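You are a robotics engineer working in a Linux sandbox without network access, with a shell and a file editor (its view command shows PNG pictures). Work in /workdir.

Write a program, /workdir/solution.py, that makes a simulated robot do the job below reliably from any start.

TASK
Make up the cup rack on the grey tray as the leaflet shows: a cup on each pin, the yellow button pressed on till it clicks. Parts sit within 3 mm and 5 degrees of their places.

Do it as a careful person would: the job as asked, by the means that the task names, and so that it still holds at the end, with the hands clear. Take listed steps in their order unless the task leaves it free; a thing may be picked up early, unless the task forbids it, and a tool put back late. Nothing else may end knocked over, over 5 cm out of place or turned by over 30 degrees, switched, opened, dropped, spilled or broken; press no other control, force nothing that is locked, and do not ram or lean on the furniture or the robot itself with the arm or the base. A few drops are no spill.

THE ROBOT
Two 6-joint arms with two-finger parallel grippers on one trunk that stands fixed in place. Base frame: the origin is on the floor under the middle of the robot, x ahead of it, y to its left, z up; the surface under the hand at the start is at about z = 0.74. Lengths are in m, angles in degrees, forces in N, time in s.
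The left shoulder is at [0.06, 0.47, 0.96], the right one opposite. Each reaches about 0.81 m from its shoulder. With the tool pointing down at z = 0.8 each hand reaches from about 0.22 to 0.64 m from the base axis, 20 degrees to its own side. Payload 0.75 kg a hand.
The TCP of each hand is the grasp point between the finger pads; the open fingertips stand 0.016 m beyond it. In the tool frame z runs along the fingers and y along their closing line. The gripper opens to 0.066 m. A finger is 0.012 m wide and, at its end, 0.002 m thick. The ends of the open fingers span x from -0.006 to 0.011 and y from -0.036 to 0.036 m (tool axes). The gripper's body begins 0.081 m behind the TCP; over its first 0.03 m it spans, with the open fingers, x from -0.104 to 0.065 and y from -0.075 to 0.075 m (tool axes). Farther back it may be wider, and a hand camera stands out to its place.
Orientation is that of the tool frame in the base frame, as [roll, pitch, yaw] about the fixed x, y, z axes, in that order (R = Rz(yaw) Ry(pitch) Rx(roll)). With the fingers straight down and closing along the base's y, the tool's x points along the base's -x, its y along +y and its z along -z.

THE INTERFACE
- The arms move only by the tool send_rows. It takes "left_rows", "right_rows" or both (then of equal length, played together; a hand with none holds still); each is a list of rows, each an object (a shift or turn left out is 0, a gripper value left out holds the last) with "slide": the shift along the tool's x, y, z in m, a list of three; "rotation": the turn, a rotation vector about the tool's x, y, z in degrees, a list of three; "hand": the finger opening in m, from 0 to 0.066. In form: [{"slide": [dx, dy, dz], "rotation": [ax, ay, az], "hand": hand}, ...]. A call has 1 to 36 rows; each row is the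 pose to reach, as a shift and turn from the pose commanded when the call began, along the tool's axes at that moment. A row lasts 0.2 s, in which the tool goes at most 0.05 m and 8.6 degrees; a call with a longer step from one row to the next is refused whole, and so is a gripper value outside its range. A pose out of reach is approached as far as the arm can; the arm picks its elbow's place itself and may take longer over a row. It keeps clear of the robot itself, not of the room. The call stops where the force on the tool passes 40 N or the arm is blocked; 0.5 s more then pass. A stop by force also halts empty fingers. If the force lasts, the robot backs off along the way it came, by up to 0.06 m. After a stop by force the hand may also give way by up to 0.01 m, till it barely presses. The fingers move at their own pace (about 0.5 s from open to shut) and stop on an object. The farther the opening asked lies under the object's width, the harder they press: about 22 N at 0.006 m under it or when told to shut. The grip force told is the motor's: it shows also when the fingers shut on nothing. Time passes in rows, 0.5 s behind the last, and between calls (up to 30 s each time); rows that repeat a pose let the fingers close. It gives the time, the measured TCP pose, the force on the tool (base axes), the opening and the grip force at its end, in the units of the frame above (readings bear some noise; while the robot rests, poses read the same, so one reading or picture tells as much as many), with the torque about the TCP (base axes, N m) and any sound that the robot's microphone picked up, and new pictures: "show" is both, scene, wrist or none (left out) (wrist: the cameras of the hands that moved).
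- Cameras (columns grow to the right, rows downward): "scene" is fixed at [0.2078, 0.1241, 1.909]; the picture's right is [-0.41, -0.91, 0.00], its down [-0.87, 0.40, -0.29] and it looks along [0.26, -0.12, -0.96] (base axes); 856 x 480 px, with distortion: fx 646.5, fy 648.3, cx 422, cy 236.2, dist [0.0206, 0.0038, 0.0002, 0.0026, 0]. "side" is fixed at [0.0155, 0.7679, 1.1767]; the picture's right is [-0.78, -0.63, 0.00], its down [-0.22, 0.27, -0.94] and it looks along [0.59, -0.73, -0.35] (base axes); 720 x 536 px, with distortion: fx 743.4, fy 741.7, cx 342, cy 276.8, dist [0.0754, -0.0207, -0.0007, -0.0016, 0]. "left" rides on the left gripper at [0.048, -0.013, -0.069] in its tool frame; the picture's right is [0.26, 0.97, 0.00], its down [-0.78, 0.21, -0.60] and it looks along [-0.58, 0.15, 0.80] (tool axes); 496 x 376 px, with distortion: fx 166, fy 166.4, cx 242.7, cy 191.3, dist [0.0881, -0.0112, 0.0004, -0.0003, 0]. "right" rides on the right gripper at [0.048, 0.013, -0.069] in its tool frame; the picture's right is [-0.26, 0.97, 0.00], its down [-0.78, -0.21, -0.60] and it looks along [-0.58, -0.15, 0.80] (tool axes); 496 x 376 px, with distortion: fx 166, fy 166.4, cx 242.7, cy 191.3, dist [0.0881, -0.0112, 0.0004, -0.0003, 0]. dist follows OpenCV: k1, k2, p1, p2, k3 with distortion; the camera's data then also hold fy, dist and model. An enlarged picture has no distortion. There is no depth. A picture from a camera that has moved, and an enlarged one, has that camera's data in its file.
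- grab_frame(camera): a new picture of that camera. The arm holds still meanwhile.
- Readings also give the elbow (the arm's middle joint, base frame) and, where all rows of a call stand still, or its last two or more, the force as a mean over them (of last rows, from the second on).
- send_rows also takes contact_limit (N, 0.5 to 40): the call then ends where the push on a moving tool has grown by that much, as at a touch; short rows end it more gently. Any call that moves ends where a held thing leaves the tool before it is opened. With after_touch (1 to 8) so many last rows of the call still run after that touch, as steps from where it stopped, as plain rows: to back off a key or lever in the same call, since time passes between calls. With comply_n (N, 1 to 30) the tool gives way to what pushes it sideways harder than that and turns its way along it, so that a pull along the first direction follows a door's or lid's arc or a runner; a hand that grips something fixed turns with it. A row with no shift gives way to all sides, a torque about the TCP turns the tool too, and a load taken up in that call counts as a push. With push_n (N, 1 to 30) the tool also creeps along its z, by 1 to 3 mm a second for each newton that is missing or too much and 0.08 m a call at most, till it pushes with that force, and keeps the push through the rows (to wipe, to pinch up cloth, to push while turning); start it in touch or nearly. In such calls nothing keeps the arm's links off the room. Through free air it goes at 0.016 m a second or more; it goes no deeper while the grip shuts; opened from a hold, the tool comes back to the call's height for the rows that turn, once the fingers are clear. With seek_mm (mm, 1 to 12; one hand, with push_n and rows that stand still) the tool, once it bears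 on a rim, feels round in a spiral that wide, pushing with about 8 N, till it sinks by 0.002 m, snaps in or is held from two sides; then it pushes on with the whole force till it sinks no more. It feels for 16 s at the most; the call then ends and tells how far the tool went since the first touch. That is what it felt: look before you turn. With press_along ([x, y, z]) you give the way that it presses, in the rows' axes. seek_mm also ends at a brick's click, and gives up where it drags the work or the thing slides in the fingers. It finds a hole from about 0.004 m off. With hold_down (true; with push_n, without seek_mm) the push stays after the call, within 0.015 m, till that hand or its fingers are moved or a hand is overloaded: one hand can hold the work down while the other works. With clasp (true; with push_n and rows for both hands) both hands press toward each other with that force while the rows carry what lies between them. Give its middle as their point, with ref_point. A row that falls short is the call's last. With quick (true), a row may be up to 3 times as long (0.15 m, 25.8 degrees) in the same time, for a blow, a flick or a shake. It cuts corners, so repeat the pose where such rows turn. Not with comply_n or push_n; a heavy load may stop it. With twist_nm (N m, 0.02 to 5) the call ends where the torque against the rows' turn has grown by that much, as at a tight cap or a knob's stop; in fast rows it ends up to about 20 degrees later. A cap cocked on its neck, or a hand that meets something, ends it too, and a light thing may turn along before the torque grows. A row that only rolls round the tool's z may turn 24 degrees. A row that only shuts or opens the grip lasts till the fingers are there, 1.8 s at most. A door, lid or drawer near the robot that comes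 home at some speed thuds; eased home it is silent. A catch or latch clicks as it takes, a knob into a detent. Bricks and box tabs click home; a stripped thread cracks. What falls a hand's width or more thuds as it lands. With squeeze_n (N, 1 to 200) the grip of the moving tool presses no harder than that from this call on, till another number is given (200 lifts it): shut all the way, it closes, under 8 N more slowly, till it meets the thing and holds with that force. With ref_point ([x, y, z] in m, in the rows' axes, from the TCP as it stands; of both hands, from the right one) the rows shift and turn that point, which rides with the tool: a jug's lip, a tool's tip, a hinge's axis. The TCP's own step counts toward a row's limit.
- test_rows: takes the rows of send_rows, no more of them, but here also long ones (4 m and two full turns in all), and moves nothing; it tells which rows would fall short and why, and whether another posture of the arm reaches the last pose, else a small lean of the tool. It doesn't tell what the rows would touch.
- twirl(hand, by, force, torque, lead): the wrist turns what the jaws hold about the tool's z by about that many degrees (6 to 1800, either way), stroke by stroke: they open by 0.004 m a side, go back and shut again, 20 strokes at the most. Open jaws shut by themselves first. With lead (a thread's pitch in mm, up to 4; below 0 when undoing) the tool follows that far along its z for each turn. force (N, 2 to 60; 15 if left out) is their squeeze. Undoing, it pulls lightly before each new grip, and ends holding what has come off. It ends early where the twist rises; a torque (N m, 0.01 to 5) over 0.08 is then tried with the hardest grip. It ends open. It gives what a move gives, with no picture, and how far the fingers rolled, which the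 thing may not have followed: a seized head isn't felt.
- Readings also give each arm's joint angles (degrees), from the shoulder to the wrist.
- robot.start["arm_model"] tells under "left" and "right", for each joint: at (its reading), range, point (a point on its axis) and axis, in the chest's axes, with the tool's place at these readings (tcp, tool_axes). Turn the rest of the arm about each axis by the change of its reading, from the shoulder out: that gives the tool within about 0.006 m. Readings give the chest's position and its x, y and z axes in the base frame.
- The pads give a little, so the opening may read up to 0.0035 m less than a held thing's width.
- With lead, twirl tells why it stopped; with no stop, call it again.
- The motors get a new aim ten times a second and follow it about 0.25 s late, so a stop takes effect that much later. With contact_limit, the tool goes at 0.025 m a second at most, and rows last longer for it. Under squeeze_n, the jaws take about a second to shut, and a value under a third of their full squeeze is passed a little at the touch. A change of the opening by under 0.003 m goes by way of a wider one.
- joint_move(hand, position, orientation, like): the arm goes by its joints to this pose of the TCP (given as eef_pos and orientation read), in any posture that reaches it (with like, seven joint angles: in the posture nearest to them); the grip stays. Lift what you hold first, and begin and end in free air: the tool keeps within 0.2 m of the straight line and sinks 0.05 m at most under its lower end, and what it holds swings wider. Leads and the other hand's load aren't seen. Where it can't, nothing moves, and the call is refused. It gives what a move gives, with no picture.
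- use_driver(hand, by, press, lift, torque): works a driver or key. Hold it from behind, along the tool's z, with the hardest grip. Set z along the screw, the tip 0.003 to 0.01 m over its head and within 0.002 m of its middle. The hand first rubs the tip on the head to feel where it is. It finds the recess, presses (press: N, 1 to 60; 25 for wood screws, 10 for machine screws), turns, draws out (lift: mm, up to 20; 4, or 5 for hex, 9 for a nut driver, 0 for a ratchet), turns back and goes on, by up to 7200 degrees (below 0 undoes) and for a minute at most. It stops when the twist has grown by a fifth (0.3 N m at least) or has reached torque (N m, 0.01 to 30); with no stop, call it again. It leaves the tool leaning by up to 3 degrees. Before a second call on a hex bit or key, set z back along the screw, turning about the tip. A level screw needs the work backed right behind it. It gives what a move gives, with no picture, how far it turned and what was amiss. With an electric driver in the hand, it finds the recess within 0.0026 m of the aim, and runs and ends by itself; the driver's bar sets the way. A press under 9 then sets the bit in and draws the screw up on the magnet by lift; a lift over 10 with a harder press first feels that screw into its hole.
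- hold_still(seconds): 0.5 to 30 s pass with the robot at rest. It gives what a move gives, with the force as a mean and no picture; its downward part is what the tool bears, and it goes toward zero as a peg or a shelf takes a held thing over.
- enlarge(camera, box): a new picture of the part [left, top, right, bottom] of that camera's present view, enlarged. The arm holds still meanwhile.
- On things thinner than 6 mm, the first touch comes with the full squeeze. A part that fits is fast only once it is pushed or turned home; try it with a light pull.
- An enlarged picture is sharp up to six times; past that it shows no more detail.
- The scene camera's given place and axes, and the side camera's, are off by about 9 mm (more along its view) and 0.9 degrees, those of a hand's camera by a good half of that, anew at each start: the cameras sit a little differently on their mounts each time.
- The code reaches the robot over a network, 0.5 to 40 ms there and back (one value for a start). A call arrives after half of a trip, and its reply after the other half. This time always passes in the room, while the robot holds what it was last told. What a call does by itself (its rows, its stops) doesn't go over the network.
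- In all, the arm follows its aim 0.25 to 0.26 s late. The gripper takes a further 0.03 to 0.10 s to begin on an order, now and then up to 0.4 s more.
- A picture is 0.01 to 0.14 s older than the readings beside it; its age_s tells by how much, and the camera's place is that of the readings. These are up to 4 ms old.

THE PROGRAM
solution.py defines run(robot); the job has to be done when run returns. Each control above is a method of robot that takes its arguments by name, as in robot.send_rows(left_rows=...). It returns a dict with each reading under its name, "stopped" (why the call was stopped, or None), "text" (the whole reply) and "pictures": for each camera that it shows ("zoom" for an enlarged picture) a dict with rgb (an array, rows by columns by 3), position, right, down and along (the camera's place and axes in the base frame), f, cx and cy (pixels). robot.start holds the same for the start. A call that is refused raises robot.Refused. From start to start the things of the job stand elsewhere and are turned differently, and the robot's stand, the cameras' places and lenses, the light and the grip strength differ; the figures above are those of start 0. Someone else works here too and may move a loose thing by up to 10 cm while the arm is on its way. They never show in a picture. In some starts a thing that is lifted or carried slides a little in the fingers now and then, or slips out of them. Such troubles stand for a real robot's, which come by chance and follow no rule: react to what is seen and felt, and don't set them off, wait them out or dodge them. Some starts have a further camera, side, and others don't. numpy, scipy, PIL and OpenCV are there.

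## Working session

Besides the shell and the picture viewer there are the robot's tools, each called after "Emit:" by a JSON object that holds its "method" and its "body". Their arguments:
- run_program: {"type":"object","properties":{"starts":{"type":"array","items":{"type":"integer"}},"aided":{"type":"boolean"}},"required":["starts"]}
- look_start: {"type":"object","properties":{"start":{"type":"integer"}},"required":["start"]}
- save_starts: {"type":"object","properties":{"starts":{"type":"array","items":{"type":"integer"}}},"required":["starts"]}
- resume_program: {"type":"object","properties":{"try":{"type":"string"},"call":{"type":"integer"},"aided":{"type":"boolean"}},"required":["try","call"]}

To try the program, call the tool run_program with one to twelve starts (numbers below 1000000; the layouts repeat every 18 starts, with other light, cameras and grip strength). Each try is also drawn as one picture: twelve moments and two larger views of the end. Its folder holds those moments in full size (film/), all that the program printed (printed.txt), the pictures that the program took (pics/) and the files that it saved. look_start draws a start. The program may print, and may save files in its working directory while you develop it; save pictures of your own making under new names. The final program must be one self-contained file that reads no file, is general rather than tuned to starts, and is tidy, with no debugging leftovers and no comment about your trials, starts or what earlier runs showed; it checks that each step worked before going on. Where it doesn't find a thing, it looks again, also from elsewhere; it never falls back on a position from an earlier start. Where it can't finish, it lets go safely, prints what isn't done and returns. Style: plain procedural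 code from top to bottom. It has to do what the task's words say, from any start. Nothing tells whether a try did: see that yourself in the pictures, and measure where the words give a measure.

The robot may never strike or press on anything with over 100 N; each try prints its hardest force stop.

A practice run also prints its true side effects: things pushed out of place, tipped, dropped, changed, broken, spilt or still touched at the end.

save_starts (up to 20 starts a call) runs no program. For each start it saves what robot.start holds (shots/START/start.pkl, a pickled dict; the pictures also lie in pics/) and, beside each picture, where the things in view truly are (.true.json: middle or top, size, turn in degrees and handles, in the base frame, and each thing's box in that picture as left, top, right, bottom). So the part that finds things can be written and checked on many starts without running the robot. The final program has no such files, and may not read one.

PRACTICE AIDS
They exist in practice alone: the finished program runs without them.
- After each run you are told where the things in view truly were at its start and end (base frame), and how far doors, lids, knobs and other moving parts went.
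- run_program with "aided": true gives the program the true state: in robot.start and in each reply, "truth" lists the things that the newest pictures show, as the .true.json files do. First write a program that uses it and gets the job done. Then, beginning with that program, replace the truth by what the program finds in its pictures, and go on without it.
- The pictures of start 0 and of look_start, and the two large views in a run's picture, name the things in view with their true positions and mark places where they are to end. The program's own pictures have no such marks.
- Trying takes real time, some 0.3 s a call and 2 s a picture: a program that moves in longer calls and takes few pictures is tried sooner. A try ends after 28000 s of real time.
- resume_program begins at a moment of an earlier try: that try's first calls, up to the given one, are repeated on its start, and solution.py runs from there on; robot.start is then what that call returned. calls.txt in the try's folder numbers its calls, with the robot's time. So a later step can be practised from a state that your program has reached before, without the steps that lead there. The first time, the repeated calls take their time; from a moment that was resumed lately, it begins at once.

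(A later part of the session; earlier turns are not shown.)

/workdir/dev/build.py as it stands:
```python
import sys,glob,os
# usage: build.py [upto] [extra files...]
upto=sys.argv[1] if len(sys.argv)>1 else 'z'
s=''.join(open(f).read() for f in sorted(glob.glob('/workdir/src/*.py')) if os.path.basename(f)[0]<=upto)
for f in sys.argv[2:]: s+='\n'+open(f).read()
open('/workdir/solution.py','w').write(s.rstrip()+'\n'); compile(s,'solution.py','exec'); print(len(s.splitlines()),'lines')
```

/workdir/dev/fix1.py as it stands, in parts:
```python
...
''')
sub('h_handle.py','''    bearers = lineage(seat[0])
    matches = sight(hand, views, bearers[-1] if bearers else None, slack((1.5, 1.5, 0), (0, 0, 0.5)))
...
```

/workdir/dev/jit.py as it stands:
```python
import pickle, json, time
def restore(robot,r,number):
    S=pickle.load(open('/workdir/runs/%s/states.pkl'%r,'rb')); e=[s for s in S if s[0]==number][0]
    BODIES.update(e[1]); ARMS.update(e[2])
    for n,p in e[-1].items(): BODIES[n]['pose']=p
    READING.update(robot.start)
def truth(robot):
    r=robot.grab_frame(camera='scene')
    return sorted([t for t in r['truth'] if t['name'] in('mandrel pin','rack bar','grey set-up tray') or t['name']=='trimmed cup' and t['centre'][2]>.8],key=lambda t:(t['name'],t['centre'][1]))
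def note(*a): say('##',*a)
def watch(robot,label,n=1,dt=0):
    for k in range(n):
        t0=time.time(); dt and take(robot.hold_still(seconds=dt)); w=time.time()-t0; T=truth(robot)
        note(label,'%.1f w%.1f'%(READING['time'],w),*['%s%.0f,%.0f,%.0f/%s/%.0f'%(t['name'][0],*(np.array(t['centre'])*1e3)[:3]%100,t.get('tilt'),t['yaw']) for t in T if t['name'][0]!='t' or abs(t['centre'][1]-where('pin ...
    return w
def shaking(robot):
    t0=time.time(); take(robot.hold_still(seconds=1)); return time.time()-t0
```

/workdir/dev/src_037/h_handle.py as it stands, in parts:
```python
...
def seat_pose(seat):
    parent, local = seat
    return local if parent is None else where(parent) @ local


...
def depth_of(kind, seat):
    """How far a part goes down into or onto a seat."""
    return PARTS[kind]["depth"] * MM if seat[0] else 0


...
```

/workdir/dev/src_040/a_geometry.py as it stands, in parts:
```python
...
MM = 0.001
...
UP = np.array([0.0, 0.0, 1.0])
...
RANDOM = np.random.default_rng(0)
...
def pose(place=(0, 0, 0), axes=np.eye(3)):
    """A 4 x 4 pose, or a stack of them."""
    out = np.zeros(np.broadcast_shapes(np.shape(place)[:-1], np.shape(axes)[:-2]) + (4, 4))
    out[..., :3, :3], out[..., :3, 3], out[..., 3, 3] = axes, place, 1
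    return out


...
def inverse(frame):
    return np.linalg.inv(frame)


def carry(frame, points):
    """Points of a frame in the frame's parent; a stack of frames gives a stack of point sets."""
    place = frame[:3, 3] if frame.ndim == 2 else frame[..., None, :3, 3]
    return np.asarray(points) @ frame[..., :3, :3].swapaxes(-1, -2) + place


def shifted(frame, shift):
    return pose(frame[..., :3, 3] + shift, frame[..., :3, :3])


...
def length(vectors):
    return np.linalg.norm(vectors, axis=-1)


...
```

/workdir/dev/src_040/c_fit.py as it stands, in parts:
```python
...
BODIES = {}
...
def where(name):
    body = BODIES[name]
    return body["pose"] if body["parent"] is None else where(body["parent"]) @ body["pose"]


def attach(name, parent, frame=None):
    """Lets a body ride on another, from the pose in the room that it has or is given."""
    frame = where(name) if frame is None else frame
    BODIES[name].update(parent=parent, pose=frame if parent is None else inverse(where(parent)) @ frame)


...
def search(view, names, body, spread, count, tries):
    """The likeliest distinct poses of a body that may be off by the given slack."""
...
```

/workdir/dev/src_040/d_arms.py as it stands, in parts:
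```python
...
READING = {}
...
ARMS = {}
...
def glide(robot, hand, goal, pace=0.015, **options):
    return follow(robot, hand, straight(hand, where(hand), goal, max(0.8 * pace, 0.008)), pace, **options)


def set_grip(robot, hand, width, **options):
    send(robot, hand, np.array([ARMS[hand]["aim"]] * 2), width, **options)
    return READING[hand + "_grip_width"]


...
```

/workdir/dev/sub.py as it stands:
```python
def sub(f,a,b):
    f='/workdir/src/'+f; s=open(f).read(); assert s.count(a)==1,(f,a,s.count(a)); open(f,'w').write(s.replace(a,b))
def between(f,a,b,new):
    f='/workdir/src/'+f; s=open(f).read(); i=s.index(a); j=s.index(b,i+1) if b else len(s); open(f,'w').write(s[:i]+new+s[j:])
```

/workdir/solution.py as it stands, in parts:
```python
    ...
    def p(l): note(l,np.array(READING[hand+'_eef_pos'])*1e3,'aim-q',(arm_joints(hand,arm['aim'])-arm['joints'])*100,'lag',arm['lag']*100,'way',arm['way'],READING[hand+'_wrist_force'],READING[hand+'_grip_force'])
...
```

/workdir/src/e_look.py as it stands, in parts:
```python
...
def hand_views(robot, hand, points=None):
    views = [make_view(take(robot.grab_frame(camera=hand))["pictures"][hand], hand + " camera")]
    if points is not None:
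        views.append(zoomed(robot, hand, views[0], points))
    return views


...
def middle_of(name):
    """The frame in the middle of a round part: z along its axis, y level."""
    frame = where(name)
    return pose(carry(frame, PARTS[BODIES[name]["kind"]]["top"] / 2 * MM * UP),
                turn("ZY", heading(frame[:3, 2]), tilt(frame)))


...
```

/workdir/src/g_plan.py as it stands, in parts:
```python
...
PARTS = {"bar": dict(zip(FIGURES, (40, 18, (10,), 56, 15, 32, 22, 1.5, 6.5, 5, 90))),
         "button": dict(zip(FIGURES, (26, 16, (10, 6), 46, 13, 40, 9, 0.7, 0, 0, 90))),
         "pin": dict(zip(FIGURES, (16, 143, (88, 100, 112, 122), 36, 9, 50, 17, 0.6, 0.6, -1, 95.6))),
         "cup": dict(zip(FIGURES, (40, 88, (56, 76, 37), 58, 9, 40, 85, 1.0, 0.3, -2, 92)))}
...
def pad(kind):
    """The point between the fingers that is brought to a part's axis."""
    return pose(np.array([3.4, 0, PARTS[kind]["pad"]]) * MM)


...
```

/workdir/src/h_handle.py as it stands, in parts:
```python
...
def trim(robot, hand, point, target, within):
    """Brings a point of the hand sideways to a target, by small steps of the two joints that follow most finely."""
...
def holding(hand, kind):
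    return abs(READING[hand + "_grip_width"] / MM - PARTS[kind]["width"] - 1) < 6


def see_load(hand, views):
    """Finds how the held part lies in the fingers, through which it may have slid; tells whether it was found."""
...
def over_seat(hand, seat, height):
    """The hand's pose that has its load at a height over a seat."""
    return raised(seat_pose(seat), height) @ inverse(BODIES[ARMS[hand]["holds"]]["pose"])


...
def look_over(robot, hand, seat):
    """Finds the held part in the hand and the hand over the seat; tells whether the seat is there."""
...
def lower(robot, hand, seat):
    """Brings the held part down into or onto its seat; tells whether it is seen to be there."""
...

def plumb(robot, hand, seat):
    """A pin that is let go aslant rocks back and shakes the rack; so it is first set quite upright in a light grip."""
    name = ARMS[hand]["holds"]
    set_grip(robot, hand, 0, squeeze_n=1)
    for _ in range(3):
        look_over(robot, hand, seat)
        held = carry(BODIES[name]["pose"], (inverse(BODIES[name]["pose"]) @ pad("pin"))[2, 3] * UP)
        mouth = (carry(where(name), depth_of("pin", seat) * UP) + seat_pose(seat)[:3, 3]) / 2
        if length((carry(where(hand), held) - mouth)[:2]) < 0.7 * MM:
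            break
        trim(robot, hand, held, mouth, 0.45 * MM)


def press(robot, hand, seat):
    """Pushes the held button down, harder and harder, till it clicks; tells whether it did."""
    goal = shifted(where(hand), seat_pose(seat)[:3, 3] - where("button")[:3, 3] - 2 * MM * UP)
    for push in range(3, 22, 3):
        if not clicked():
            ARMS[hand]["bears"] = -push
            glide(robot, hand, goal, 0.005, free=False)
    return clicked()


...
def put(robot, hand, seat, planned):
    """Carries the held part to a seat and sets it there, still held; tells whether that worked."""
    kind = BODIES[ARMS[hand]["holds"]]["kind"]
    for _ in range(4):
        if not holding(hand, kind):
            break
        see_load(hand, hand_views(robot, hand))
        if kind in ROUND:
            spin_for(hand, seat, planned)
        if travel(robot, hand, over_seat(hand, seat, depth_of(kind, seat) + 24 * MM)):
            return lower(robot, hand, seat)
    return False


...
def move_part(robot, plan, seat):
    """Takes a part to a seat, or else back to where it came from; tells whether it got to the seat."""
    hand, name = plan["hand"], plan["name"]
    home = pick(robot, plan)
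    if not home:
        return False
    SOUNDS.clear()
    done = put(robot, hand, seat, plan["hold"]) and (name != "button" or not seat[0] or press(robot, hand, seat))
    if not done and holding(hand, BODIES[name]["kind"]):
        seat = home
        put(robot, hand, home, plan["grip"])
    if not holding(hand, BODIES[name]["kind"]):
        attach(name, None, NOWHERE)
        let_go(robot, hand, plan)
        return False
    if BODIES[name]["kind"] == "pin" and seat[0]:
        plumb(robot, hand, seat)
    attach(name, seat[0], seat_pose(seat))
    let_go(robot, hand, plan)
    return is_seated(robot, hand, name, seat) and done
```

View /workdir/dev/a.png

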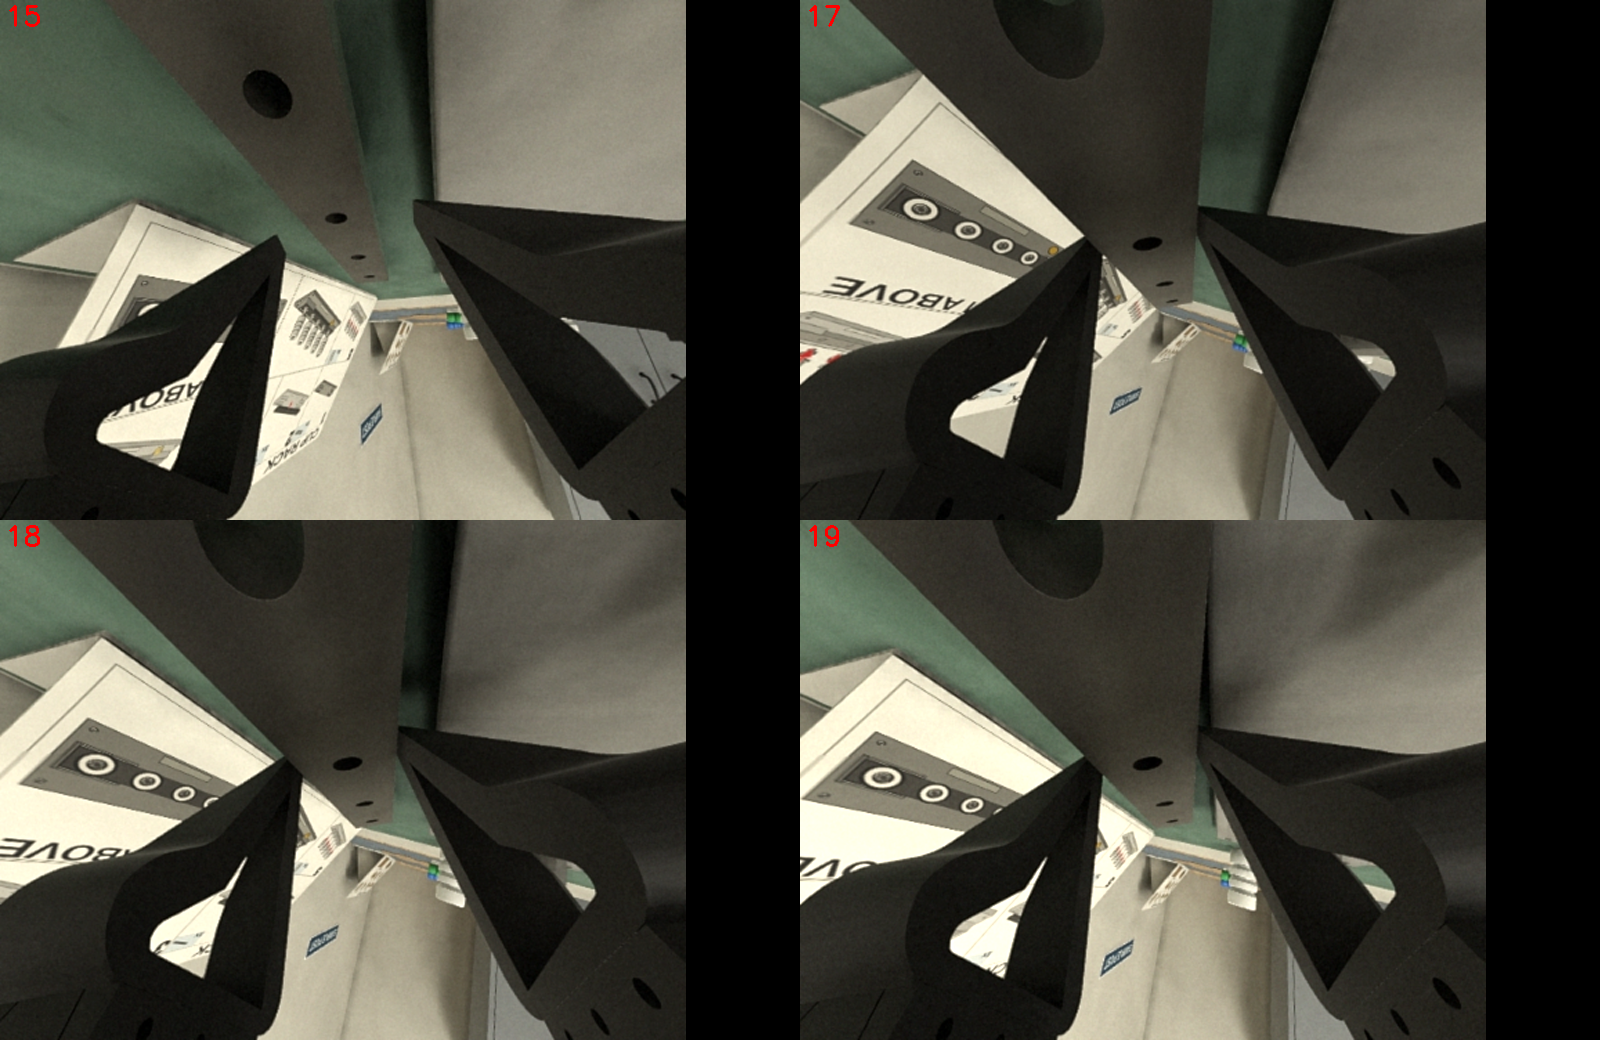

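```bash
cd /workdir/dev; python3 - <<'E'
from sub import *
between('h_handle.py','def plumb(','def press(','''def plumb(robot, hand, seat):
    """A pin that is let go aslant, bare or under its cup, rocks back and shakes the rack.

    So the part is first held lightly, and the grip is brought right over the seat.
    """
    name = ARMS[hand]["holds"]
    kind = BODIES[name]["kind"]
    set_grip(robot, hand, 0, squeeze_n=1)
    for _ in range(4):
        look_over(robot, hand, seat)
        held = carry(BODIES[name]["pose"], (inverse(BODIES[name]["pose"]) @ pad(kind))[2, 3] * UP)
        target = seat_pose(seat)[:3, 3]
        if kind == "pin":
            target = (target + carry(where(name), depth_of(kind, seat) * UP)) / 2
        if length((carry(where(hand), held) - target)[:2]) < 1.2 * PARTS[kind]["within"] * MM:
            break
        trim(robot, hand, held, target, 0.75 * PARTS[kind]["within"] * MM)


''')
sub('h_handle.py','''    if BODIES[name]["kind"] == "pin" and seat[0]:
        plumb''','''    if BODIES[name]["kind"] in ("pin", "cup") and seat[0]:
        plumb''')
sub('h_handle.py','''    for _ in range(4):
        if not holding(hand, kind):
            break
        see_load''','''    for _ in range(7):
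        if not holding(hand, kind):
            break
        see_load''')
E
cat > e4.py <<'E'
def run(robot):
    restore(robot,'046_start222',174); hand='left'; seat=('pin 4',pose((0,0,58*MM))); name='cup 5'; arm=ARMS[hand]
    def show(l):
        T=truth(robot); p=[t for t in T if t['name'][0]=='m'][-1]; c=[t for t in T if t['name'][0]=='t'][-1]
        note(l,'pin',p['tilt'],np.array(p['centre'])*1e3-(537,49,832),'cup',c['tilt'],np.array(c['centre'])*1e3-(537,49,863),'est',(middle_of(name)[:3,3]-seat_pose(seat)[:3,3])*1e3-(0,0,44),'calls',_N['call'])
    for k in range(12):
        plumb(robot,hand,seat); w=set_grip(robot,hand,0,squeeze_n=1); show('plumbed')
        set_grip(robot,hand,w+4*MM); set_grip(robot,hand,55*MM,squeeze_n=200)
        if shaking(robot)>2.5: return note('SHAKES')
        attach(name,None,seat_pose(seat)); set_grip(robot,hand,0); attach(name,hand); see_load(hand,hand_views(robot,hand))
        glide(robot,hand,over_seat(hand,seat,95*MM),0.01); glide(robot,hand,shifted(over_seat(hand,seat,110*MM),RANDOM.normal(size=3)*(.006,.006,.003)),0.01)
        if not lower(robot,hand,seat): return note('no lower')
E
cd ..; python3 dev/build.py z dev/jit.py dev/e4.py dev/harness.py
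```

```text
2119 lines
```

Emit:
{"method": "resume_program", "body": {"try": "046_start222", "call": 574, "aided": true}}

```text
start 222: the program ran to its end; ended at 940 s after 186 calls; force stops 1, the hardest at 40 N; side effects: mk pin3 does not stay where it was left; mk cup2 does not stay where it was left; mk pin1 does not stay where it was left; mk cup0 does not stay where it was left; picture: runs/052_start222/film.png
truly, at the start (base frame, m): rack bar middle [0.668, -0.135, 0.749], turned -96.0 degrees; mandrel pin middle [0.533, -0.407, 0.824], turned -62.0 degrees; trimmed cup middle [0.365, -0.056, 0.784], turned 116.0 degrees; mandrel pin middle [0.586, -0.379, 0.824], turned -62.0 degrees; trimmed cup middle [0.46, 0.304, 0.784], turned -116.0 degrees; mandrel pin middle [0.639, -0.351, 0.824], turned -62.0 degrees; trimmed cup middle [0.474, 0.202, 0.784], turned -106.0 degrees; mandrel pin middle [0.587, -0.446, 0.824], turned -62.0 degrees; trimmed cup middle [0.561, 0.235, 0.784], turned -85.0 degrees; mandrel pin middle [0.64, -0.418, 0.824], turned -62.0 degrees; trimmed cup middle [0.343, 0.07, 0.784], turned 67.0 degrees; lot button middle [0.439, -0.327, 0.748], turned 140.0 degrees; grey set-up tray middle [0.538, -0.09, 0.761], turned -90.0 degrees; pin block middle [0.6, -0.405, 0.755], turned -62.0 degrees
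truly, at the end (base frame, m): rack bar middle [0.541, -0.095, 0.769], turned -91.0 degrees; mandrel pin middle [0.537, -0.234, 0.833], turned -38.0 degrees; trimmed cup middle [0.544, -0.167, 0.865], turned -40.0 degrees; mandrel pin middle [0.538, -0.09, 0.834], turned -102.0 degrees; mandrel pin middle [0.541, -0.03, 0.834], turned -14.0 degrees; trimmed cup middle [0.537, -0.086, 0.865], turned 168.0 degrees; mandrel pin middle [0.542, -0.166, 0.834], turned -56.0 degrees; trimmed cup middle [0.542, 0.044, 0.864], turned -161.0 degrees; mandrel pin middle [0.542, 0.044, 0.833], turned 9.0 degrees; trimmed cup middle [0.535, -0.234, 0.864], turned 102.0 degrees; lot button middle [0.497, 0.011, 0.766], turned -167.0 degrees; grey set-up tray middle [0.541, -0.095, 0.761], turned -91.0 degrees; leaflet middle [0.838, 0.039, 0.873], turned -86.0 degrees
```

```bash
cd /workdir; grep '##' runs/052_start222/trace.txt | cut -d'#' -f3- | cut -c1-220
```

```text
 plumbed pin 0 [0. 0. 1.] cup 2 [-1.  0.  3.] est [-0.3 -0.5  2.5] calls 9
 plumbed pin 0 [0. 0. 1.] cup 0 [-1.  2.  4.] est [0.1 0.9 2.5] calls 37
 plumbed pin 1 [0. 1. 1.] cup 1 [-2.  2.  3.] est [-1.4  1.5  0.8] calls 67
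 plumbed pin 0 [0. 0. 1.] cup 0 [-2.  1.  6.] est [-0.5  0.1  5.1] calls 94
 plumbed pin 1 [-1.  1.  1.] cup 1 [-3.  1.  3.] est [-1.4  0.4  1.3] calls 126
 plumbed pin 0 [0. 1. 1.] cup 0 [-1.  2.  6.] est [-0.4  0.9  5. ] calls 152
 plumbed pin 0 [0. 0. 1.] cup 1 [-2.  1.  6.] est [-1.1 -0.4  4.4] calls 179
 no lower
```

```bash
cd /workdir; tail -32 runs/052_start222/trace.txt | cut -c1-220
```

```text
[64 c167 336s]       err [ 0.1  0.3 -0.9] dq [ 1.4  1.5 -1.3 -2.8  1.   0.6] q [-40.  40.  47.  -2.  68.   3.] way [ 1 -1  1 -1 -1  1]
[64 c168 339s]     send_rows l {'n': 6} t922 [530.1  64.  948.9] F [0.3, -1.0, 3.3] w38.6 33.2   
[64 c168 339s]       err [2.4 1.  2.2] dq [ 1.3 -1.2 -1.1  1.7 -0.8  2. ] q [-40.  40.  54.  -1.  62.   3.] way [ 1  1  1  1 -1  1]
[64 c169 340s]       trim 2.5 -> 0.8 in 1 z 1.0
[65 c171 342s]   locate cup 5 0.83 step [-0.  -0.  -0.2  0.   0.2  0.1] sd [0.1 0.1 0.2 0.1 0.1 1.3] cup 5:236/0.8
[66 c171 342s]   locate left 0.72 step [-0.2 -0.2 -0.1 -0.   0.1 -0. ] sd [1.  1.1 0.5 0.1 0.1 0.2] tray:278/0.8 bar:199/0.7 block:28/0.7 button:59/0.7 pin 1:336/0.7 cup 1:60/0.9 pin 2:56/0.7 cup 2:15/0.7 pin 4:91/0.7 cu
[66 c172 345s]     send_rows l {'n': 5} t925 [527.9  62.4 913.6] F [1.4, -0.5, 2.5] w38.6 33.0   
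[66 c172 345s]       err [-0.7 -0.3  0.9] dq [-1.5  1.5 -5.2  2.2  6.2  0.4] q [-41.  41.  58.  -1.  56.   4.] way [-1  1  1 -1 -1  1]
[67 c174 347s]   locate cup 5 0.82 step [-0.1  0.1  0.1 -0.   0.   0. ] sd [0.2 0.2 0.1 0.1 0.1 1.3] cup 5:249/0.8
[68 c174 348s]   locate left 0.68 step [ 0.3  0.   0.6  0.  -0.1 -0. ] sd [0.9 1.  0.5 0.1 0.1 0.2] tray:268/0.8 bar:192/0.7 block:27/0.4 button:85/0.8 pin 1:254/0.7 cup 1:35/0.8 pin 2:71/0.7 cup 2:11/0.9 pin 3:7/0.3 pin
[68 c174 348s] << off_seat cup 5 6.3 [-0.7 -0.2  6.2  0.2 -0. ]
[68 c174 348s] << lower (True, array([-0.7, -0.2,  6.2,  0.2, -0. ]))
[68 c175 355s]     send_rows l {'squeeze_n': 1, 'n': 2} t928 [527.6  62.4 912.6] F [0.1, -0.1, 2.5] w39.4 3.7   
[69 c177 357s]   locate cup 5 0.83 step [ 0.2 -0.1 -0.  -0.1 -0.1  0. ] sd [0.2 0.2 0.1 0.1 0.1 1.3] cup 5:251/0.8
[70 c177 358s]   locate left 0.68 step [ 0.1 -0.   0.1  0.  -0.   0. ] sd [0.9 0.9 0.5 0.1 0.1 0.2] tray:266/0.8 bar:187/0.7 block:26/0.4 button:84/0.8 pin 1:252/0.8 cup 1:35/0.8 pin 2:72/0.7 cup 2:11/0.8 pin 3:7/0.6 pin
[70 c177 358s] << plumb lean 0.2
[70 c178 362s]     send_rows l {'squeeze_n': 1, 'n': 2} t930 [527.5  62.5 912. ] F [0.8, 1.0, 1.7] w39.4 3.4   
[70 c179 364s] ## plumbed pin 0 [0. 0. 1.] cup 1 [-2.  1.  6.] est [-1.1 -0.4  4.4] calls 179
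[70 c180 366s]     send_rows l {'n': 2} t931 [527.2  62.4 911.7] F [-2.0, 0.6, 1.7] w43.4 0.1   
[70 c181 366s]     send_rows l {'squeeze_n': 200, 'n': 2} t932 [527.1  62.3 911.5] F [-1.3, 1.7, 1.4] w55.4 0.1   
[70 c182 368s]     hold_still r {'seconds': 1} t933 [ 137.6 -777.7 1077.3] F [-0.3, 0.2, -1.0] w54.7 0.0   
[70 c183 371s]     send_rows l {'n': 2} t934 [527.   63.8 910.9] F [-2.0, 1.5, 1.0] w12.0 0.4 stopped in row 1 (left hand): the force on the tool passed its limit at 40 N (the readings are from after the stop); the comma
[71 c184 372s]   locate cup 5 0.65 step [ 5.9 -5.7  3.4 -3.2 -3.4 -0.2] sd [0.6 0.6 0.8 0.8 0.8 1.4] cup 5:49/0.7
[72 c184 372s]   locate cup 5 0.63 step [ 5.6 -5.4  3.9 -3.2 -3.5 -0.3] sd [0.6 0.6 0.8 0.8 0.8 1.4] cup 5:49/0.6
[73 c184 373s]   locate cup 5 0.86 step [ 5.4 -5.   1.6  2.5  2.2 -1.2] sd [0.7 0.5 0.8 0.7 0.7 2.7] cup 5:51/0.9
[73 c185 392s]     send_rows l {'n': 15} t938 [ 516.1   72.5 1007.5] F [4.0, -3.9, -1.6] w0.0 25.7   
[73 c185 392s]       err [-1.  -0.7  5.2] dq [ 0.  -5.9  1.9 -2.4 -0.2 -1. ] q [-41.  33.  56.  -1.  64.   2.] way [ 0 -1 -1  0  1 -1]
[73 c186 400s]     send_rows l {'n': 4} t940 [ 515.3   64.3 1020.6] F [-11.2, 10.7, -4.6] w0.0 25.0   
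[73 c186 400s]       err [0.6 1.7 1.9] dq [ 0.6 -5.1  6.3  1.8 -3.7  4.7] q [-42.  35.  51.  -0.  68.   1.] way [-1  1 -1  1  1 -1]
[73 c186 400s] << centre False
[73 c186 400s] << lower (False, array([ -1.3,  -8. , 113.4,   0.1,  -0.4]))
[73 c186 400s] ## no lower
```

```bash
cd /workdir; cat > dev/tlog.py <<'E'
_TL=[]
def _tlog(tag,hand,name,seat):
    if 'truth' in READING and seat[0]:
        _TL.append(dict(tag=tag,loc=_N['loc'],hand=hand,name=name,est=where(name),seat=seat_pose(seat),cam=where(hand+' camera'),truth=READING['truth'],on=seat[0]))
        _pk.dump(_TL,open('tlog.pkl','wb'))
_lo=look_over
def look_over(robot,hand,seat):
    r=_lo(robot,hand,seat); r and _tlog('look',hand,ARMS[hand]['holds'],seat); return r
_is=is_seated
def is_seated(robot,hand,name,seat):
    r=_is(robot,hand,name,seat); _tlog('rest',hand,name,seat); return r
E
python3 dev/build.py z dev/harness.py dev/tlog.py; python3 - <<'E'
import re,glob,numpy as np
D={}
for f in glob.glob('/workdir/runs/04[06]*/trace.txt'):
    L=open(f).read().split('\n')
    for i,l in enumerate(L[:-1]):
        m=re.search(r'off_seat (\w+) \d \S+ \[(.*)\]',l)
        if m and '<< try_plan' in L[i+1]: D.setdefault(m[1],[]).append(np.array(m[2].split(),float))
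for k,v in D.items(): print(k,len(v),np.median(v,0),np.std(v,0).round(2))
E
```

```text
2100 lines
pin 107 [ 0.6  0.4 -1.4  0.1 -0.1] [0.36 0.44 0.36 0.12 0.14]
cup 93 [ 0.  -0.1 -1.7  0.1  0.2] [0.8  0.91 0.76 0.22 0.15]
```

Emit:
{"method": "run_program", "body": {"starts": [227,228,229,231,232,233,240,241], "aided": true}}

```text
start 227: the program ran to its end; ended at 1734 s after 810 calls; force stops 0; side effects: none; picture: runs/053_start227/film.png
truly, at the start (base frame, m): rack bar middle [0.648, -0.087, 0.749], turned -87.0 degrees; mandrel pin middle [0.443, -0.348, 0.824], turned -76.0 degrees; trimmed cup middle [0.41, 0.164, 0.784], turned 54.0 degrees; mandrel pin middle [0.501, -0.334, 0.824], turned -76.0 degrees; trimmed cup middle [0.31, 0.147, 0.784], turned -103.0 degrees; mandrel pin middle [0.559, -0.319, 0.824], turned -76.0 degrees; trimmed cup middle [0.483, 0.284, 0.784], turned -164.0 degrees; mandrel pin middle [0.486, -0.399, 0.824], turned -76.0 degrees; trimmed cup middle [0.408, 0.257, 0.784], turned 8.0 degrees; mandrel pin middle [0.544, -0.385, 0.824], turned -76.0 degrees; trimmed cup middle [0.584, 0.234, 0.784], turned 45.0 degrees; lot button middle [0.76, -0.389, 0.748], turned -20.0 degrees; grey set-up tray middle [0.488, -0.09, 0.761], turned -90.0 degrees; pin block middle [0.508, -0.363, 0.755], turned -76.0 degrees
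truly, at the end (base frame, m): rack bar middle [0.486, -0.061, 0.769], turned -90.0 degrees; mandrel pin middle [0.387, -0.253, 0.764], turned 138.0 degrees; trimmed cup middle [0.41, 0.164, 0.784], turned 54.0 degrees; mandrel pin middle [0.486, -0.06, 0.832], turned 148.0 degrees; trimmed cup middle [0.362, -0.271, 0.761], turned 120.0 degrees; mandrel pin middle [0.485, 0.01, 0.832], turned 103.0 degrees; trimmed cup middle [0.483, 0.284, 0.784], turned -164.0 degrees; mandrel pin middle [0.486, -0.131, 0.832], turned 35.0 degrees; trimmed cup middle [0.408, 0.257, 0.784], turned 8.0 degrees; mandrel pin middle [0.411, -0.025, 0.766], turned -65.0 degrees; trimmed cup middle [0.488, -0.131, 0.863], turned -160.0 degrees; lot button middle [0.44, 0.044, 0.766], turned -17.0 degrees; brown mailer right front ear middle [0.376, 0.825, 0.741], turned to -0.0 degrees (shut 90.0, open 0.0); brown mailer front wall middle [0.375, 0.94, 0.741], turned to 0.0 degrees (shut 90.0, open 0.0); brown mailer right outer wall middle [0.464, 0.814, 0.741], turned to -0.0 degrees (shut 90.0, open 0.0); brown mailer right inner wall middle [0.464, 0.743, 0.741], turned to 0.0 degrees (shut 90.0, open 0.0)
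truly, parts that move: brown mailer right front ear turns from 90 (shut) to 0 (open) degrees: -0 at the start, -0 to -0 on the way, -0 at the end; brown mailer front wall turns from 90 (shut) to 0 (open) degrees: 0 at the start, 0 to 0 on the way, 0 at the end; brown mailer right outer wall turns from 90 (shut) to 0 (open) degrees: -0 at the start, -0 to -0 on the way, -0 at the end; brown mailer right inner wall turns from 90 (shut) to 0 (open) degrees: 0 at the start, 0 to 0 on the way, 0 at the end; brown mailer right wall top turns from 90 (shut) to 0 (open) degrees: 0 at the start, 0 to 0 on the way, 0 at the end
Not done: 2 x pin not in place.
Not done: 5 x cup not in place.

start 228: the program ran to its end; ended at 966 s after 749 calls; force stops 0; side effects: none; picture: runs/053_start228/film.png
truly, at the start (base frame, m): rack bar middle [0.657, 0.232, 0.749], turned 86.0 degrees; mandrel pin middle [0.433, -0.223, 0.824], turned -97.0 degrees; trimmed cup middle [0.308, 0.3, 0.784], turned -116.0 degrees; mandrel pin middle [0.492, -0.23, 0.824], turned -97.0 degrees; trimmed cup middle [0.283, 0.083, 0.784], turned -147.0 degrees; mandrel pin middle [0.552, -0.237, 0.824], turned -97.0 degrees; trimmed cup middle [0.457, 0.271, 0.784], turned 179.0 degrees; mandrel pin middle [0.456, -0.286, 0.824], turned -97.0 degrees; trimmed cup middle [0.322, 0.413, 0.784], turned -29.0 degrees; mandrel pin middle [0.515, -0.293, 0.824], turned -97.0 degrees; trimmed cup middle [0.379, 0.119, 0.784], turned 78.0 degrees; lot button middle [0.464, -0.38, 0.748], turned -75.0 degrees; core plate middle [0.443, -0.58, 0.749], turned -90.0 degrees; mould base middle [0.488, -0.83, 0.805], turned -90.0 degrees; grey set-up tray middle [0.488, 0.01,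 0.761], turned -90.0 degrees; stripper plate middle [0.538, -0.58, 0.745], turned -90.0 degrees
truly, at the end (base frame, m): rack bar middle [0.487, 0.011, 0.769], turned 90.0 degrees; mandrel pin middle [0.487, -0.129, 0.832], turned -90.0 degrees; trimmed cup middle [0.487, -0.06, 0.863], turned 135.0 degrees; mandrel pin middle [0.487, 0.081, 0.832], turned -50.0 degrees; trimmed cup middle [0.486, -0.13, 0.863], turned -177.0 degrees; mandrel pin middle [0.487, 0.011, 0.832], turned -57.0 degrees; trimmed cup middle [0.486, 0.081, 0.863], turned 133.0 degrees; mandrel pin middle [0.487, 0.151, 0.832], turned -66.0 degrees; trimmed cup middle [0.486, 0.012, 0.863], turned -148.0 degrees; mandrel pin middle [0.487, -0.059, 0.832], turned -55.0 degrees; trimmed cup middle [0.486, 0.152, 0.863], turned 89.0 degrees; lot button middle [0.442, 0.115, 0.766], turned 3.0 degrees
truly, parts that move: brown mailer right inner wall turns from 90 (shut) to 0 (open) degrees: 0 at the start, 0 to 0 on the way, 0 at the end; brown mailer right front ear turns from 90 (shut) to 0 (open) degrees: -0 at the start, -0 to -0 on the way, -0 at the end

start 229: the program ran to its end; ended at 877 s after 672 calls; force stops 0; side effects: none; picture: runs/053_start229/film.png
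truly, at the start (base frame, m): rack bar middle [0.645, -0.12, 0.749], turned -86.0 degrees; mandrel pin middle [0.48, -0.373, 0.824], turned -79.0 degrees; trimmed cup middle [0.471, 0.214, 0.784], turned -114.0 degrees; mandrel pin middle [0.539, -0.361, 0.824], turned -79.0 degrees; trimmed cup middle [0.378, 0.204, 0.784], turned 110.0 degrees; mandrel pin middle [0.598, -0.35, 0.824], turned -79.0 degrees; trimmed cup middle [0.347, 0.312, 0.784], turned -120.0 degrees; mandrel pin middle [0.521, -0.426, 0.824], turned -79.0 degrees; trimmed cup middle [0.562, 0.139, 0.784], turned 15.0 degrees; mandrel pin middle [0.58, -0.414, 0.824], turned -79.0 degrees; trimmed cup middle [0.624, 0.216, 0.784], turned -101.0 degrees; lot button middle [0.388, -0.313, 0.748], turned 42.0 degrees; pin block middle [0.545, -0.391, 0.755], turned -79.0 degrees; grey set-up tray middle [0.488, -0.09, 0.761], turned -90.0 degrees; core plate middle [0.443, -0.68, 0.749], turned -90.0 degrees; stripper plate middle [0.538, -0.68, 0.745], turned -90.0 degrees
truly, at the end (base frame, m): rack bar middle [0.487, -0.091, 0.769], turned -90.0 degrees; mandrel pin middle [0.487, -0.231, 0.832], turned -63.0 degrees; trimmed cup middle [0.486, 0.05, 0.863], turned -127.0 degrees; mandrel pin middle [0.487, -0.091, 0.832], turned -27.0 degrees; trimmed cup middle [0.487, -0.091, 0.863], turned 19.0 degrees; mandrel pin middle [0.487, -0.021, 0.832], turned -22.0 degrees; trimmed cup middle [0.486, -0.021, 0.863], turned 129.0 degrees; mandrel pin middle [0.487, -0.161, 0.832], turned -68.0 degrees; trimmed cup middle [0.487, -0.161, 0.863], turned 19.0 degrees; mandrel pin middle [0.487, 0.049, 0.832], turned -28.0 degrees; trimmed cup middle [0.486, -0.232, 0.863], turned -164.0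 degrees; lot button middle [0.442, 0.015, 0.766], turned 99.0 degrees; brown mailer right front ear middle [0.376, 0.825, 0.741], turned to -0.0 degrees (shut 90.0, open 0.0); brown mailer front wall middle [0.375, 0.94, 0.741], turned to 0.0 degrees (shut 90.0, open 0.0); core plate middle [0.443, -0.68, 0.749], turned -90.0 degrees
truly, parts that move: brown mailer right front ear turns from 90 (shut) to 0 (open) degrees: -0 at the start, -0 to -0 on the way, -0 at the end; brown mailer front wall turns from 90 (shut) to 0 (open) degrees: 0 at the start, 0 to 0 on the way, 0 at the end; brown mailer right outer wall turns from 90 (shut) to 0 (open) degrees: -0 at the start, -0 to -0 on the way, -0 at the end; brown mailer right inner wall turns from 90 (shut) to 0 (open) degrees: 0 at the start, 0 to 0 on the way, 0 at the end

start 231: the program ran to its end; ended at 796 s after 616 calls; force stops 0; side effects: none; picture: runs/053_start231/film.png
truly, at the start (base frame, m): rack bar middle [0.631, -0.083, 0.749], turned -92.0 degrees; mandrel pin middle [0.43, -0.366, 0.824], turned -120.0 degrees; trimmed cup middle [0.499, 0.386, 0.784], turned -47.0 degrees; mandrel pin middle [0.482, -0.396, 0.824], turned -120.0 degrees; trimmed cup middle [0.522, 0.22, 0.784], turned -130.0 degrees; mandrel pin middle [0.534, -0.426, 0.824], turned -120.0 degrees; trimmed cup middle [0.398, 0.271, 0.784], turned -52.0 degrees; mandrel pin middle [0.426, -0.433, 0.824], turned -120.0 degrees; trimmed cup middle [0.337, -0.007, 0.784], turned 97.0 degrees; mandrel pin middle [0.478, -0.463, 0.824], turned -120.0 degrees; trimmed cup middle [0.643, 0.143, 0.784], turned -123.0 degrees; lot button middle [0.309, -0.208, 0.748], turned -170.0 degrees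; pin block middle [0.467, -0.422, 0.755], turned -120.0 degrees; grey set-up tray middle [0.488, -0.09, 0.761], turned -90.0 degrees; core plate middle [0.443, -0.68, 0.749], turned -90.0 degrees; stripper plate middle [0.538, -0.68, 0.745], turned -90.0 degrees
truly, at the end (base frame, m): rack bar middle [0.487, -0.091, 0.769], turned -90.0 degrees; mandrel pin middle [0.487, -0.161, 0.832], turned -130.0 degrees; trimmed cup middle [0.486, 0.05, 0.863], turned -79.0 degrees; mandrel pin middle [0.487, 0.049, 0.832], turned -62.0 degrees; trimmed cup middle [0.486, -0.162, 0.863], turned -137.0 degrees; mandrel pin middle [0.487, -0.021, 0.832], turned -56.0 degrees; trimmed cup middle [0.486, -0.02, 0.863], turned -164.0 degrees; mandrel pin middle [0.487, -0.231, 0.832], turned -95.0 degrees; trimmed cup middle [0.486, -0.232, 0.863], turned 67.0 degrees; mandrel pin middle [0.487, -0.091, 0.832], turned -56.0 degrees; trimmed cup middle [0.486, -0.092, 0.863], turned -159.0 degrees; lot button middle [0.442, 0.015, 0.766], turned 166.0 degrees; core plate middle [0.443, -0.68, 0.749], turned -90.0 degrees
truly, parts that move: brown mailer right front ear turns from 90 (shut) to 0 (open) degrees: -0 at the start, -0 to -0 on the way, -0 at the end; brown mailer front wall turns from 90 (shut) to 0 (open) degrees: 0 at the start, 0 to 0 on the way, 0 at the end; brown mailer right wall top turns from 90 (shut) to 0 (open) degrees: 0 at the start, 0 to 0 on the way, 0 at the end; brown mailer right inner wall turns from 90 (shut) to 0 (open) degrees: 0 at the start, 0 to 0 on the way, 0 at the end

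start 232: the program ran to its end; ended at 795 s after 618 calls; force stops 0; side effects: none; picture: runs/053_start232/film.png
truly, at the start (base frame, m): rack bar middle [0.614, -0.084, 0.749], turned -88.0 degrees; mandrel pin middle [0.534, -0.401, 0.824], turned -109.0 degrees; trimmed cup middle [0.284, -0.108, 0.784], turned -140.0 degrees; mandrel pin middle [0.591, -0.421, 0.824], turned -109.0 degrees; trimmed cup middle [0.354, 0.232, 0.784], turned -32.0 degrees; mandrel pin middle [0.647, -0.441, 0.824], turned -109.0 degrees; trimmed cup middle [0.582, 0.267, 0.784], turned 75.0 degrees; mandrel pin middle [0.543, -0.468, 0.824], turned -109.0 degrees; trimmed cup middle [0.497, 0.121, 0.784], turned 116.0 degrees; mandrel pin middle [0.599, -0.488, 0.824], turned -109.0 degrees; trimmed cup middle [0.373, 0.001, 0.784], turned 131.0 degrees; lot button middle [0.361, -0.268, 0.748], turned -135.0 degrees; grey set-up tray middle [0.488, -0.14, 0.761], turned -90.0 degrees; pin block middle [0.581, -0.449, 0.755], turned -109.0 degrees
truly, at the end (base frame, m): rack bar middle [0.487, -0.141, 0.769], turned -90.0 degrees; mandrel pin middle [0.487, -0.281, 0.832], turned -95.0 degrees; trimmed cup middle [0.488, -0.212, 0.863], turned -113.0 degrees; mandrel pin middle [0.487, -0.141, 0.832], turned -100.0 degrees; trimmed cup middle [0.487, 0.0, 0.863], turned -119.0 degrees; mandrel pin middle [0.487, -0.001, 0.832], turned -44.0 degrees; trimmed cup middle [0.486, -0.141, 0.863], turned 60.0 degrees; mandrel pin middle [0.487, -0.211, 0.832], turned -95.0 degrees; trimmed cup middle [0.487, -0.07, 0.863], turned 66.0 degrees; mandrel pin middle [0.487, -0.071, 0.832], turned -40.0 degrees; trimmed cup middle [0.488, -0.282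, 0.863], turned 99.0 degrees; lot button middle [0.442, -0.035, 0.766], turned -148.0 degrees; brown mailer right front ear middle [0.376, 0.775, 0.741], turned to -0.0 degrees (shut 90.0, open 0.0)
truly, parts that move: brown mailer right front ear turns from 90 (shut) to 0 (open) degrees: -0 at the start, -0 to -0 on the way, -0 at the end; brown mailer front wall turns from 90 (shut) to 0 (open) degrees: 0 at the start, 0 to 0 on the way, 0 at the end; brown mailer right inner wall turns from 90 (shut) to 0 (open) degrees: 0 at the start, 0 to 0 on the way, 0 at the end; brown mailer right outer wall turns from 90 (shut) to 0 (open) degrees: -0 at the start, -0 to -0 on the way, -0 at the end; brown mailer right wall top turns from 90 (shut) to 0 (open) degrees: 0 at the start, 0 to 0 on the way, 0 at the end

start 233: the program ran to its end; ended at 369 s after 182 calls; force stops 0; side effects: none; picture: runs/053_start233/film.png
truly, at the start (base frame, m): rack bar middle [0.695, 0.19, 0.749], turned -85.0 degrees; mandrel pin middle [0.469, -0.093, 0.824], turned -87.0 degrees; trimmed cup middle [0.639, 0.517, 0.784], turned 20.0 degrees; mandrel pin middle [0.529, -0.09, 0.824], turned -87.0 degrees; trimmed cup middle [0.521, 0.525, 0.784], turned 48.0 degrees; mandrel pin middle [0.589, -0.088, 0.824], turned -87.0 degrees; trimmed cup middle [0.373, 0.131, 0.784], turned 52.0 degrees; mandrel pin middle [0.502, -0.152, 0.824], turned -87.0 degrees; trimmed cup middle [0.278, 0.284, 0.784], turned -21.0 degrees; mandrel pin middle [0.562, -0.149, 0.824], turned -87.0 degrees; trimmed cup middle [0.641, 0.427, 0.784], turned -13.0 degrees; lot button middle [0.523, -0.278, 0.748], turned 7.0 degrees; mould base middle [0.538, -0.68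, 0.805], turned -90.0 degrees; grey set-up tray middle [0.538, 0.16, 0.761], turned -90.0 degrees; riser block middle [0.498, -0.855, 0.762], turned -90.0 degrees; core plate middle [0.493, -0.43, 0.749], turned -90.0 degrees
truly, at the end (base frame, m): rack bar middle [0.543, 0.137, 0.768], turned -59.0 degrees; mandrel pin middle [0.469, -0.093, 0.824], turned -87.0 degrees; trimmed cup middle [0.639, 0.517, 0.784], turned 20.0 degrees; mandrel pin middle [0.529, -0.09, 0.824], turned -87.0 degrees; trimmed cup middle [0.521, 0.525, 0.784], turned 48.0 degrees; mandrel pin middle [0.589, -0.088, 0.824], turned -87.0 degrees; trimmed cup middle [0.373, 0.131, 0.784], turned 52.0 degrees; mandrel pin middle [0.502, -0.152, 0.824], turned -87.0 degrees; trimmed cup middle [0.278, 0.284, 0.784], turned -21.0 degrees; mandrel pin middle [0.562, -0.149, 0.824], turned -87.0 degrees; trimmed cup middle [0.641, 0.427, 0.784], turned -13.0 degrees; lot button middle [0.523, -0.278, 0.748], turned 7.0 degrees
Not done: 1 x bar not in place.
Not done: 1 x button not in place.
Not done: 5 x pin not in place.
Not done: 5 x cup not in place.

start 240: the program ran to its end; ended at 1413 s after 707 calls; force stops 8, the hardest at 47 N; side effects: mk pin1 is still touched; picture: runs/053_start240/film.png
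truly, at the start (base frame, m): rack bar middle [0.668, -0.134, 0.749], turned -96.0 degrees; mandrel pin middle [0.533, -0.407, 0.824], turned -62.0 degrees; trimmed cup middle [0.365, -0.055, 0.784], turned 116.0 degrees; mandrel pin middle [0.586, -0.379, 0.824], turned -62.0 degrees; trimmed cup middle [0.46, 0.304, 0.784], turned -116.0 degrees; mandrel pin middle [0.639, -0.351, 0.824], turned -62.0 degrees; trimmed cup middle [0.474, 0.203, 0.784], turned -106.0 degrees; mandrel pin middle [0.587, -0.446, 0.824], turned -62.0 degrees; trimmed cup middle [0.561, 0.235, 0.784], turned -85.0 degrees; mandrel pin middle [0.64, -0.418, 0.824], turned -62.0 degrees; trimmed cup middle [0.343, 0.07, 0.784], turned 67.0 degrees; lot button middle [0.439, -0.327, 0.748], turned 140.0 degrees; grey set-up tray middle [0.538, -0.09, 0.761], turned -90.0 degrees; core plate middle [0.493, -0.68, 0.749], turned -90.0 degrees; mould base middle [0.538, -0.93, 0.805], turned -90.0 degrees
truly, at the end (base frame, m): rack bar middle [0.536, -0.091, 0.769], turned -88.0 degrees; mandrel pin middle [0.541, -0.231, 0.832], turned -100.0 degrees; trimmed cup middle [0.541, -0.232, 0.863], turned -66.0 degrees; mandrel pin middle [0.11, 0.009, 0.153], turned -169.0 degrees; trimmed cup middle [0.46, 0.304, 0.784], turned -116.0 degrees; mandrel pin middle [0.728, 0.033, 0.753], turned -2.0 degrees; trimmed cup middle [0.474, 0.203, 0.784], turned -106.0 degrees; mandrel pin middle [0.539, -0.161, 0.832], turned 60.0 degrees; trimmed cup middle [0.561, 0.235, 0.784], turned -85.0 degrees; mandrel pin middle [0.534, 0.053, 0.792], turned -114.0 degrees; trimmed cup middle [0.424, 0.112, 0.784], turned 59.0 degrees; lot button middle [0.487, 0.012, 0.766], turned -156.0 degrees
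truly, parts that move: brown mailer right front ear turns from 90 (shut) to 0 (open) degrees: -0 at the start, -0 to -0 on the way, -0 at the end; brown mailer right inner wall turns from 90 (shut) to 0 (open) degrees: 0 at the start, 0 to 0 on the way, 0 at the end; brown mailer right wall top turns from 90 (shut) to 0 (open) degrees: 0 at the start, 0 to 0 on the way, 0 at the end
Not done: 4 x pin not in place.
Not done: 5 x cup not in place.

start 241: the program ran to its end; ended at 801 s after 608 calls; force stops 0; side effects: none; picture: runs/053_start241/film.png
truly, at the start (base frame, m): rack bar middle [0.618, -0.09, 0.749], turned -99.0 degrees; mandrel pin middle [0.563, -0.357, 0.824], turned -115.0 degrees; trimmed cup middle [0.34, 0.117, 0.784], turned -83.0 degrees; mandrel pin middle [0.617, -0.382, 0.824], turned -115.0 degrees; trimmed cup middle [0.727, 0.196, 0.784], turned 28.0 degrees; mandrel pin middle [0.672, -0.407, 0.824], turned -115.0 degrees; trimmed cup middle [0.483, 0.377, 0.784], turned 66.0 degrees; mandrel pin middle [0.565, -0.424, 0.824], turned -115.0 degrees; trimmed cup middle [0.482, 0.274, 0.784], turned 19.0 degrees; mandrel pin middle [0.619, -0.449, 0.824], turned -115.0 degrees; trimmed cup middle [0.601, 0.198, 0.784], turned -78.0 degrees; lot button middle [0.345, -0.227, 0.748], turned 71.0 degrees; green sample cup middle [0.502, 0.647, 0.764], turned -91.0 degrees; cup rest middle [0.503, 0.65, 0.745], turned 0.0 degrees; brown mailer right inner wall middle [0.464, 0.743, 0.741], turned to 0.0 degrees (shut 90.0, open 0.0); brown mailer right wall top middle [0.464, 0.778, 0.741], turned to 0.0 degrees (shut 90.0, open 0.0)
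truly, at the end (base frame, m): rack bar middle [0.487, -0.091, 0.769], turned -90.0 degrees; mandrel pin middle [0.487, -0.161, 0.832], turned -113.0 degrees; trimmed cup middle [0.487, -0.231, 0.863], turned -119.0 degrees; mandrel pin middle [0.487, -0.021, 0.832], turned -61.0 degrees; trimmed cup middle [0.488, -0.091, 0.863], turned -5.0 degrees; mandrel pin middle [0.487, 0.049, 0.832], turned -56.0 degrees; trimmed cup middle [0.487, -0.021, 0.863], turned -18.0 degrees; mandrel pin middle [0.487, -0.231, 0.832], turned -93.0 degrees; trimmed cup middle [0.487, -0.161, 0.863], turned 2.0 degrees; mandrel pin middle [0.487, -0.091, 0.832], turned -105.0 degrees; trimmed cup middle [0.487, 0.05, 0.863], turned -104.0 degrees; lot button middle [0.442, 0.015, 0.766], turned 123.0 degrees; core plate middle [0.443, -0.68, 0.749], turned -90.0 degrees
truly, parts that move: brown mailer right inner wall turns from 90 (shut) to 0 (open) degrees: 0 at the start, 0 to 0 on the way, 0 at the end; brown mailer right wall top turns from 90 (shut) to 0 (open) degrees: 0 at the start, 0 to 0 on the way, 0 at the end; brown mailer right front ear turns from 90 (shut) to 0 (open) degrees: -0 at the start, -0 to -0 on the way, -0 at the end; brown mailer front wall turns from 90 (shut) to 0 (open) degrees: 0 at the start, 0 to 0 on the way, 0 at the end; brown mailer right outer wall turns from 90 (shut) to 0 (open) degrees: -0 at the start, -0 to -0 on the way, -0 at the end
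```

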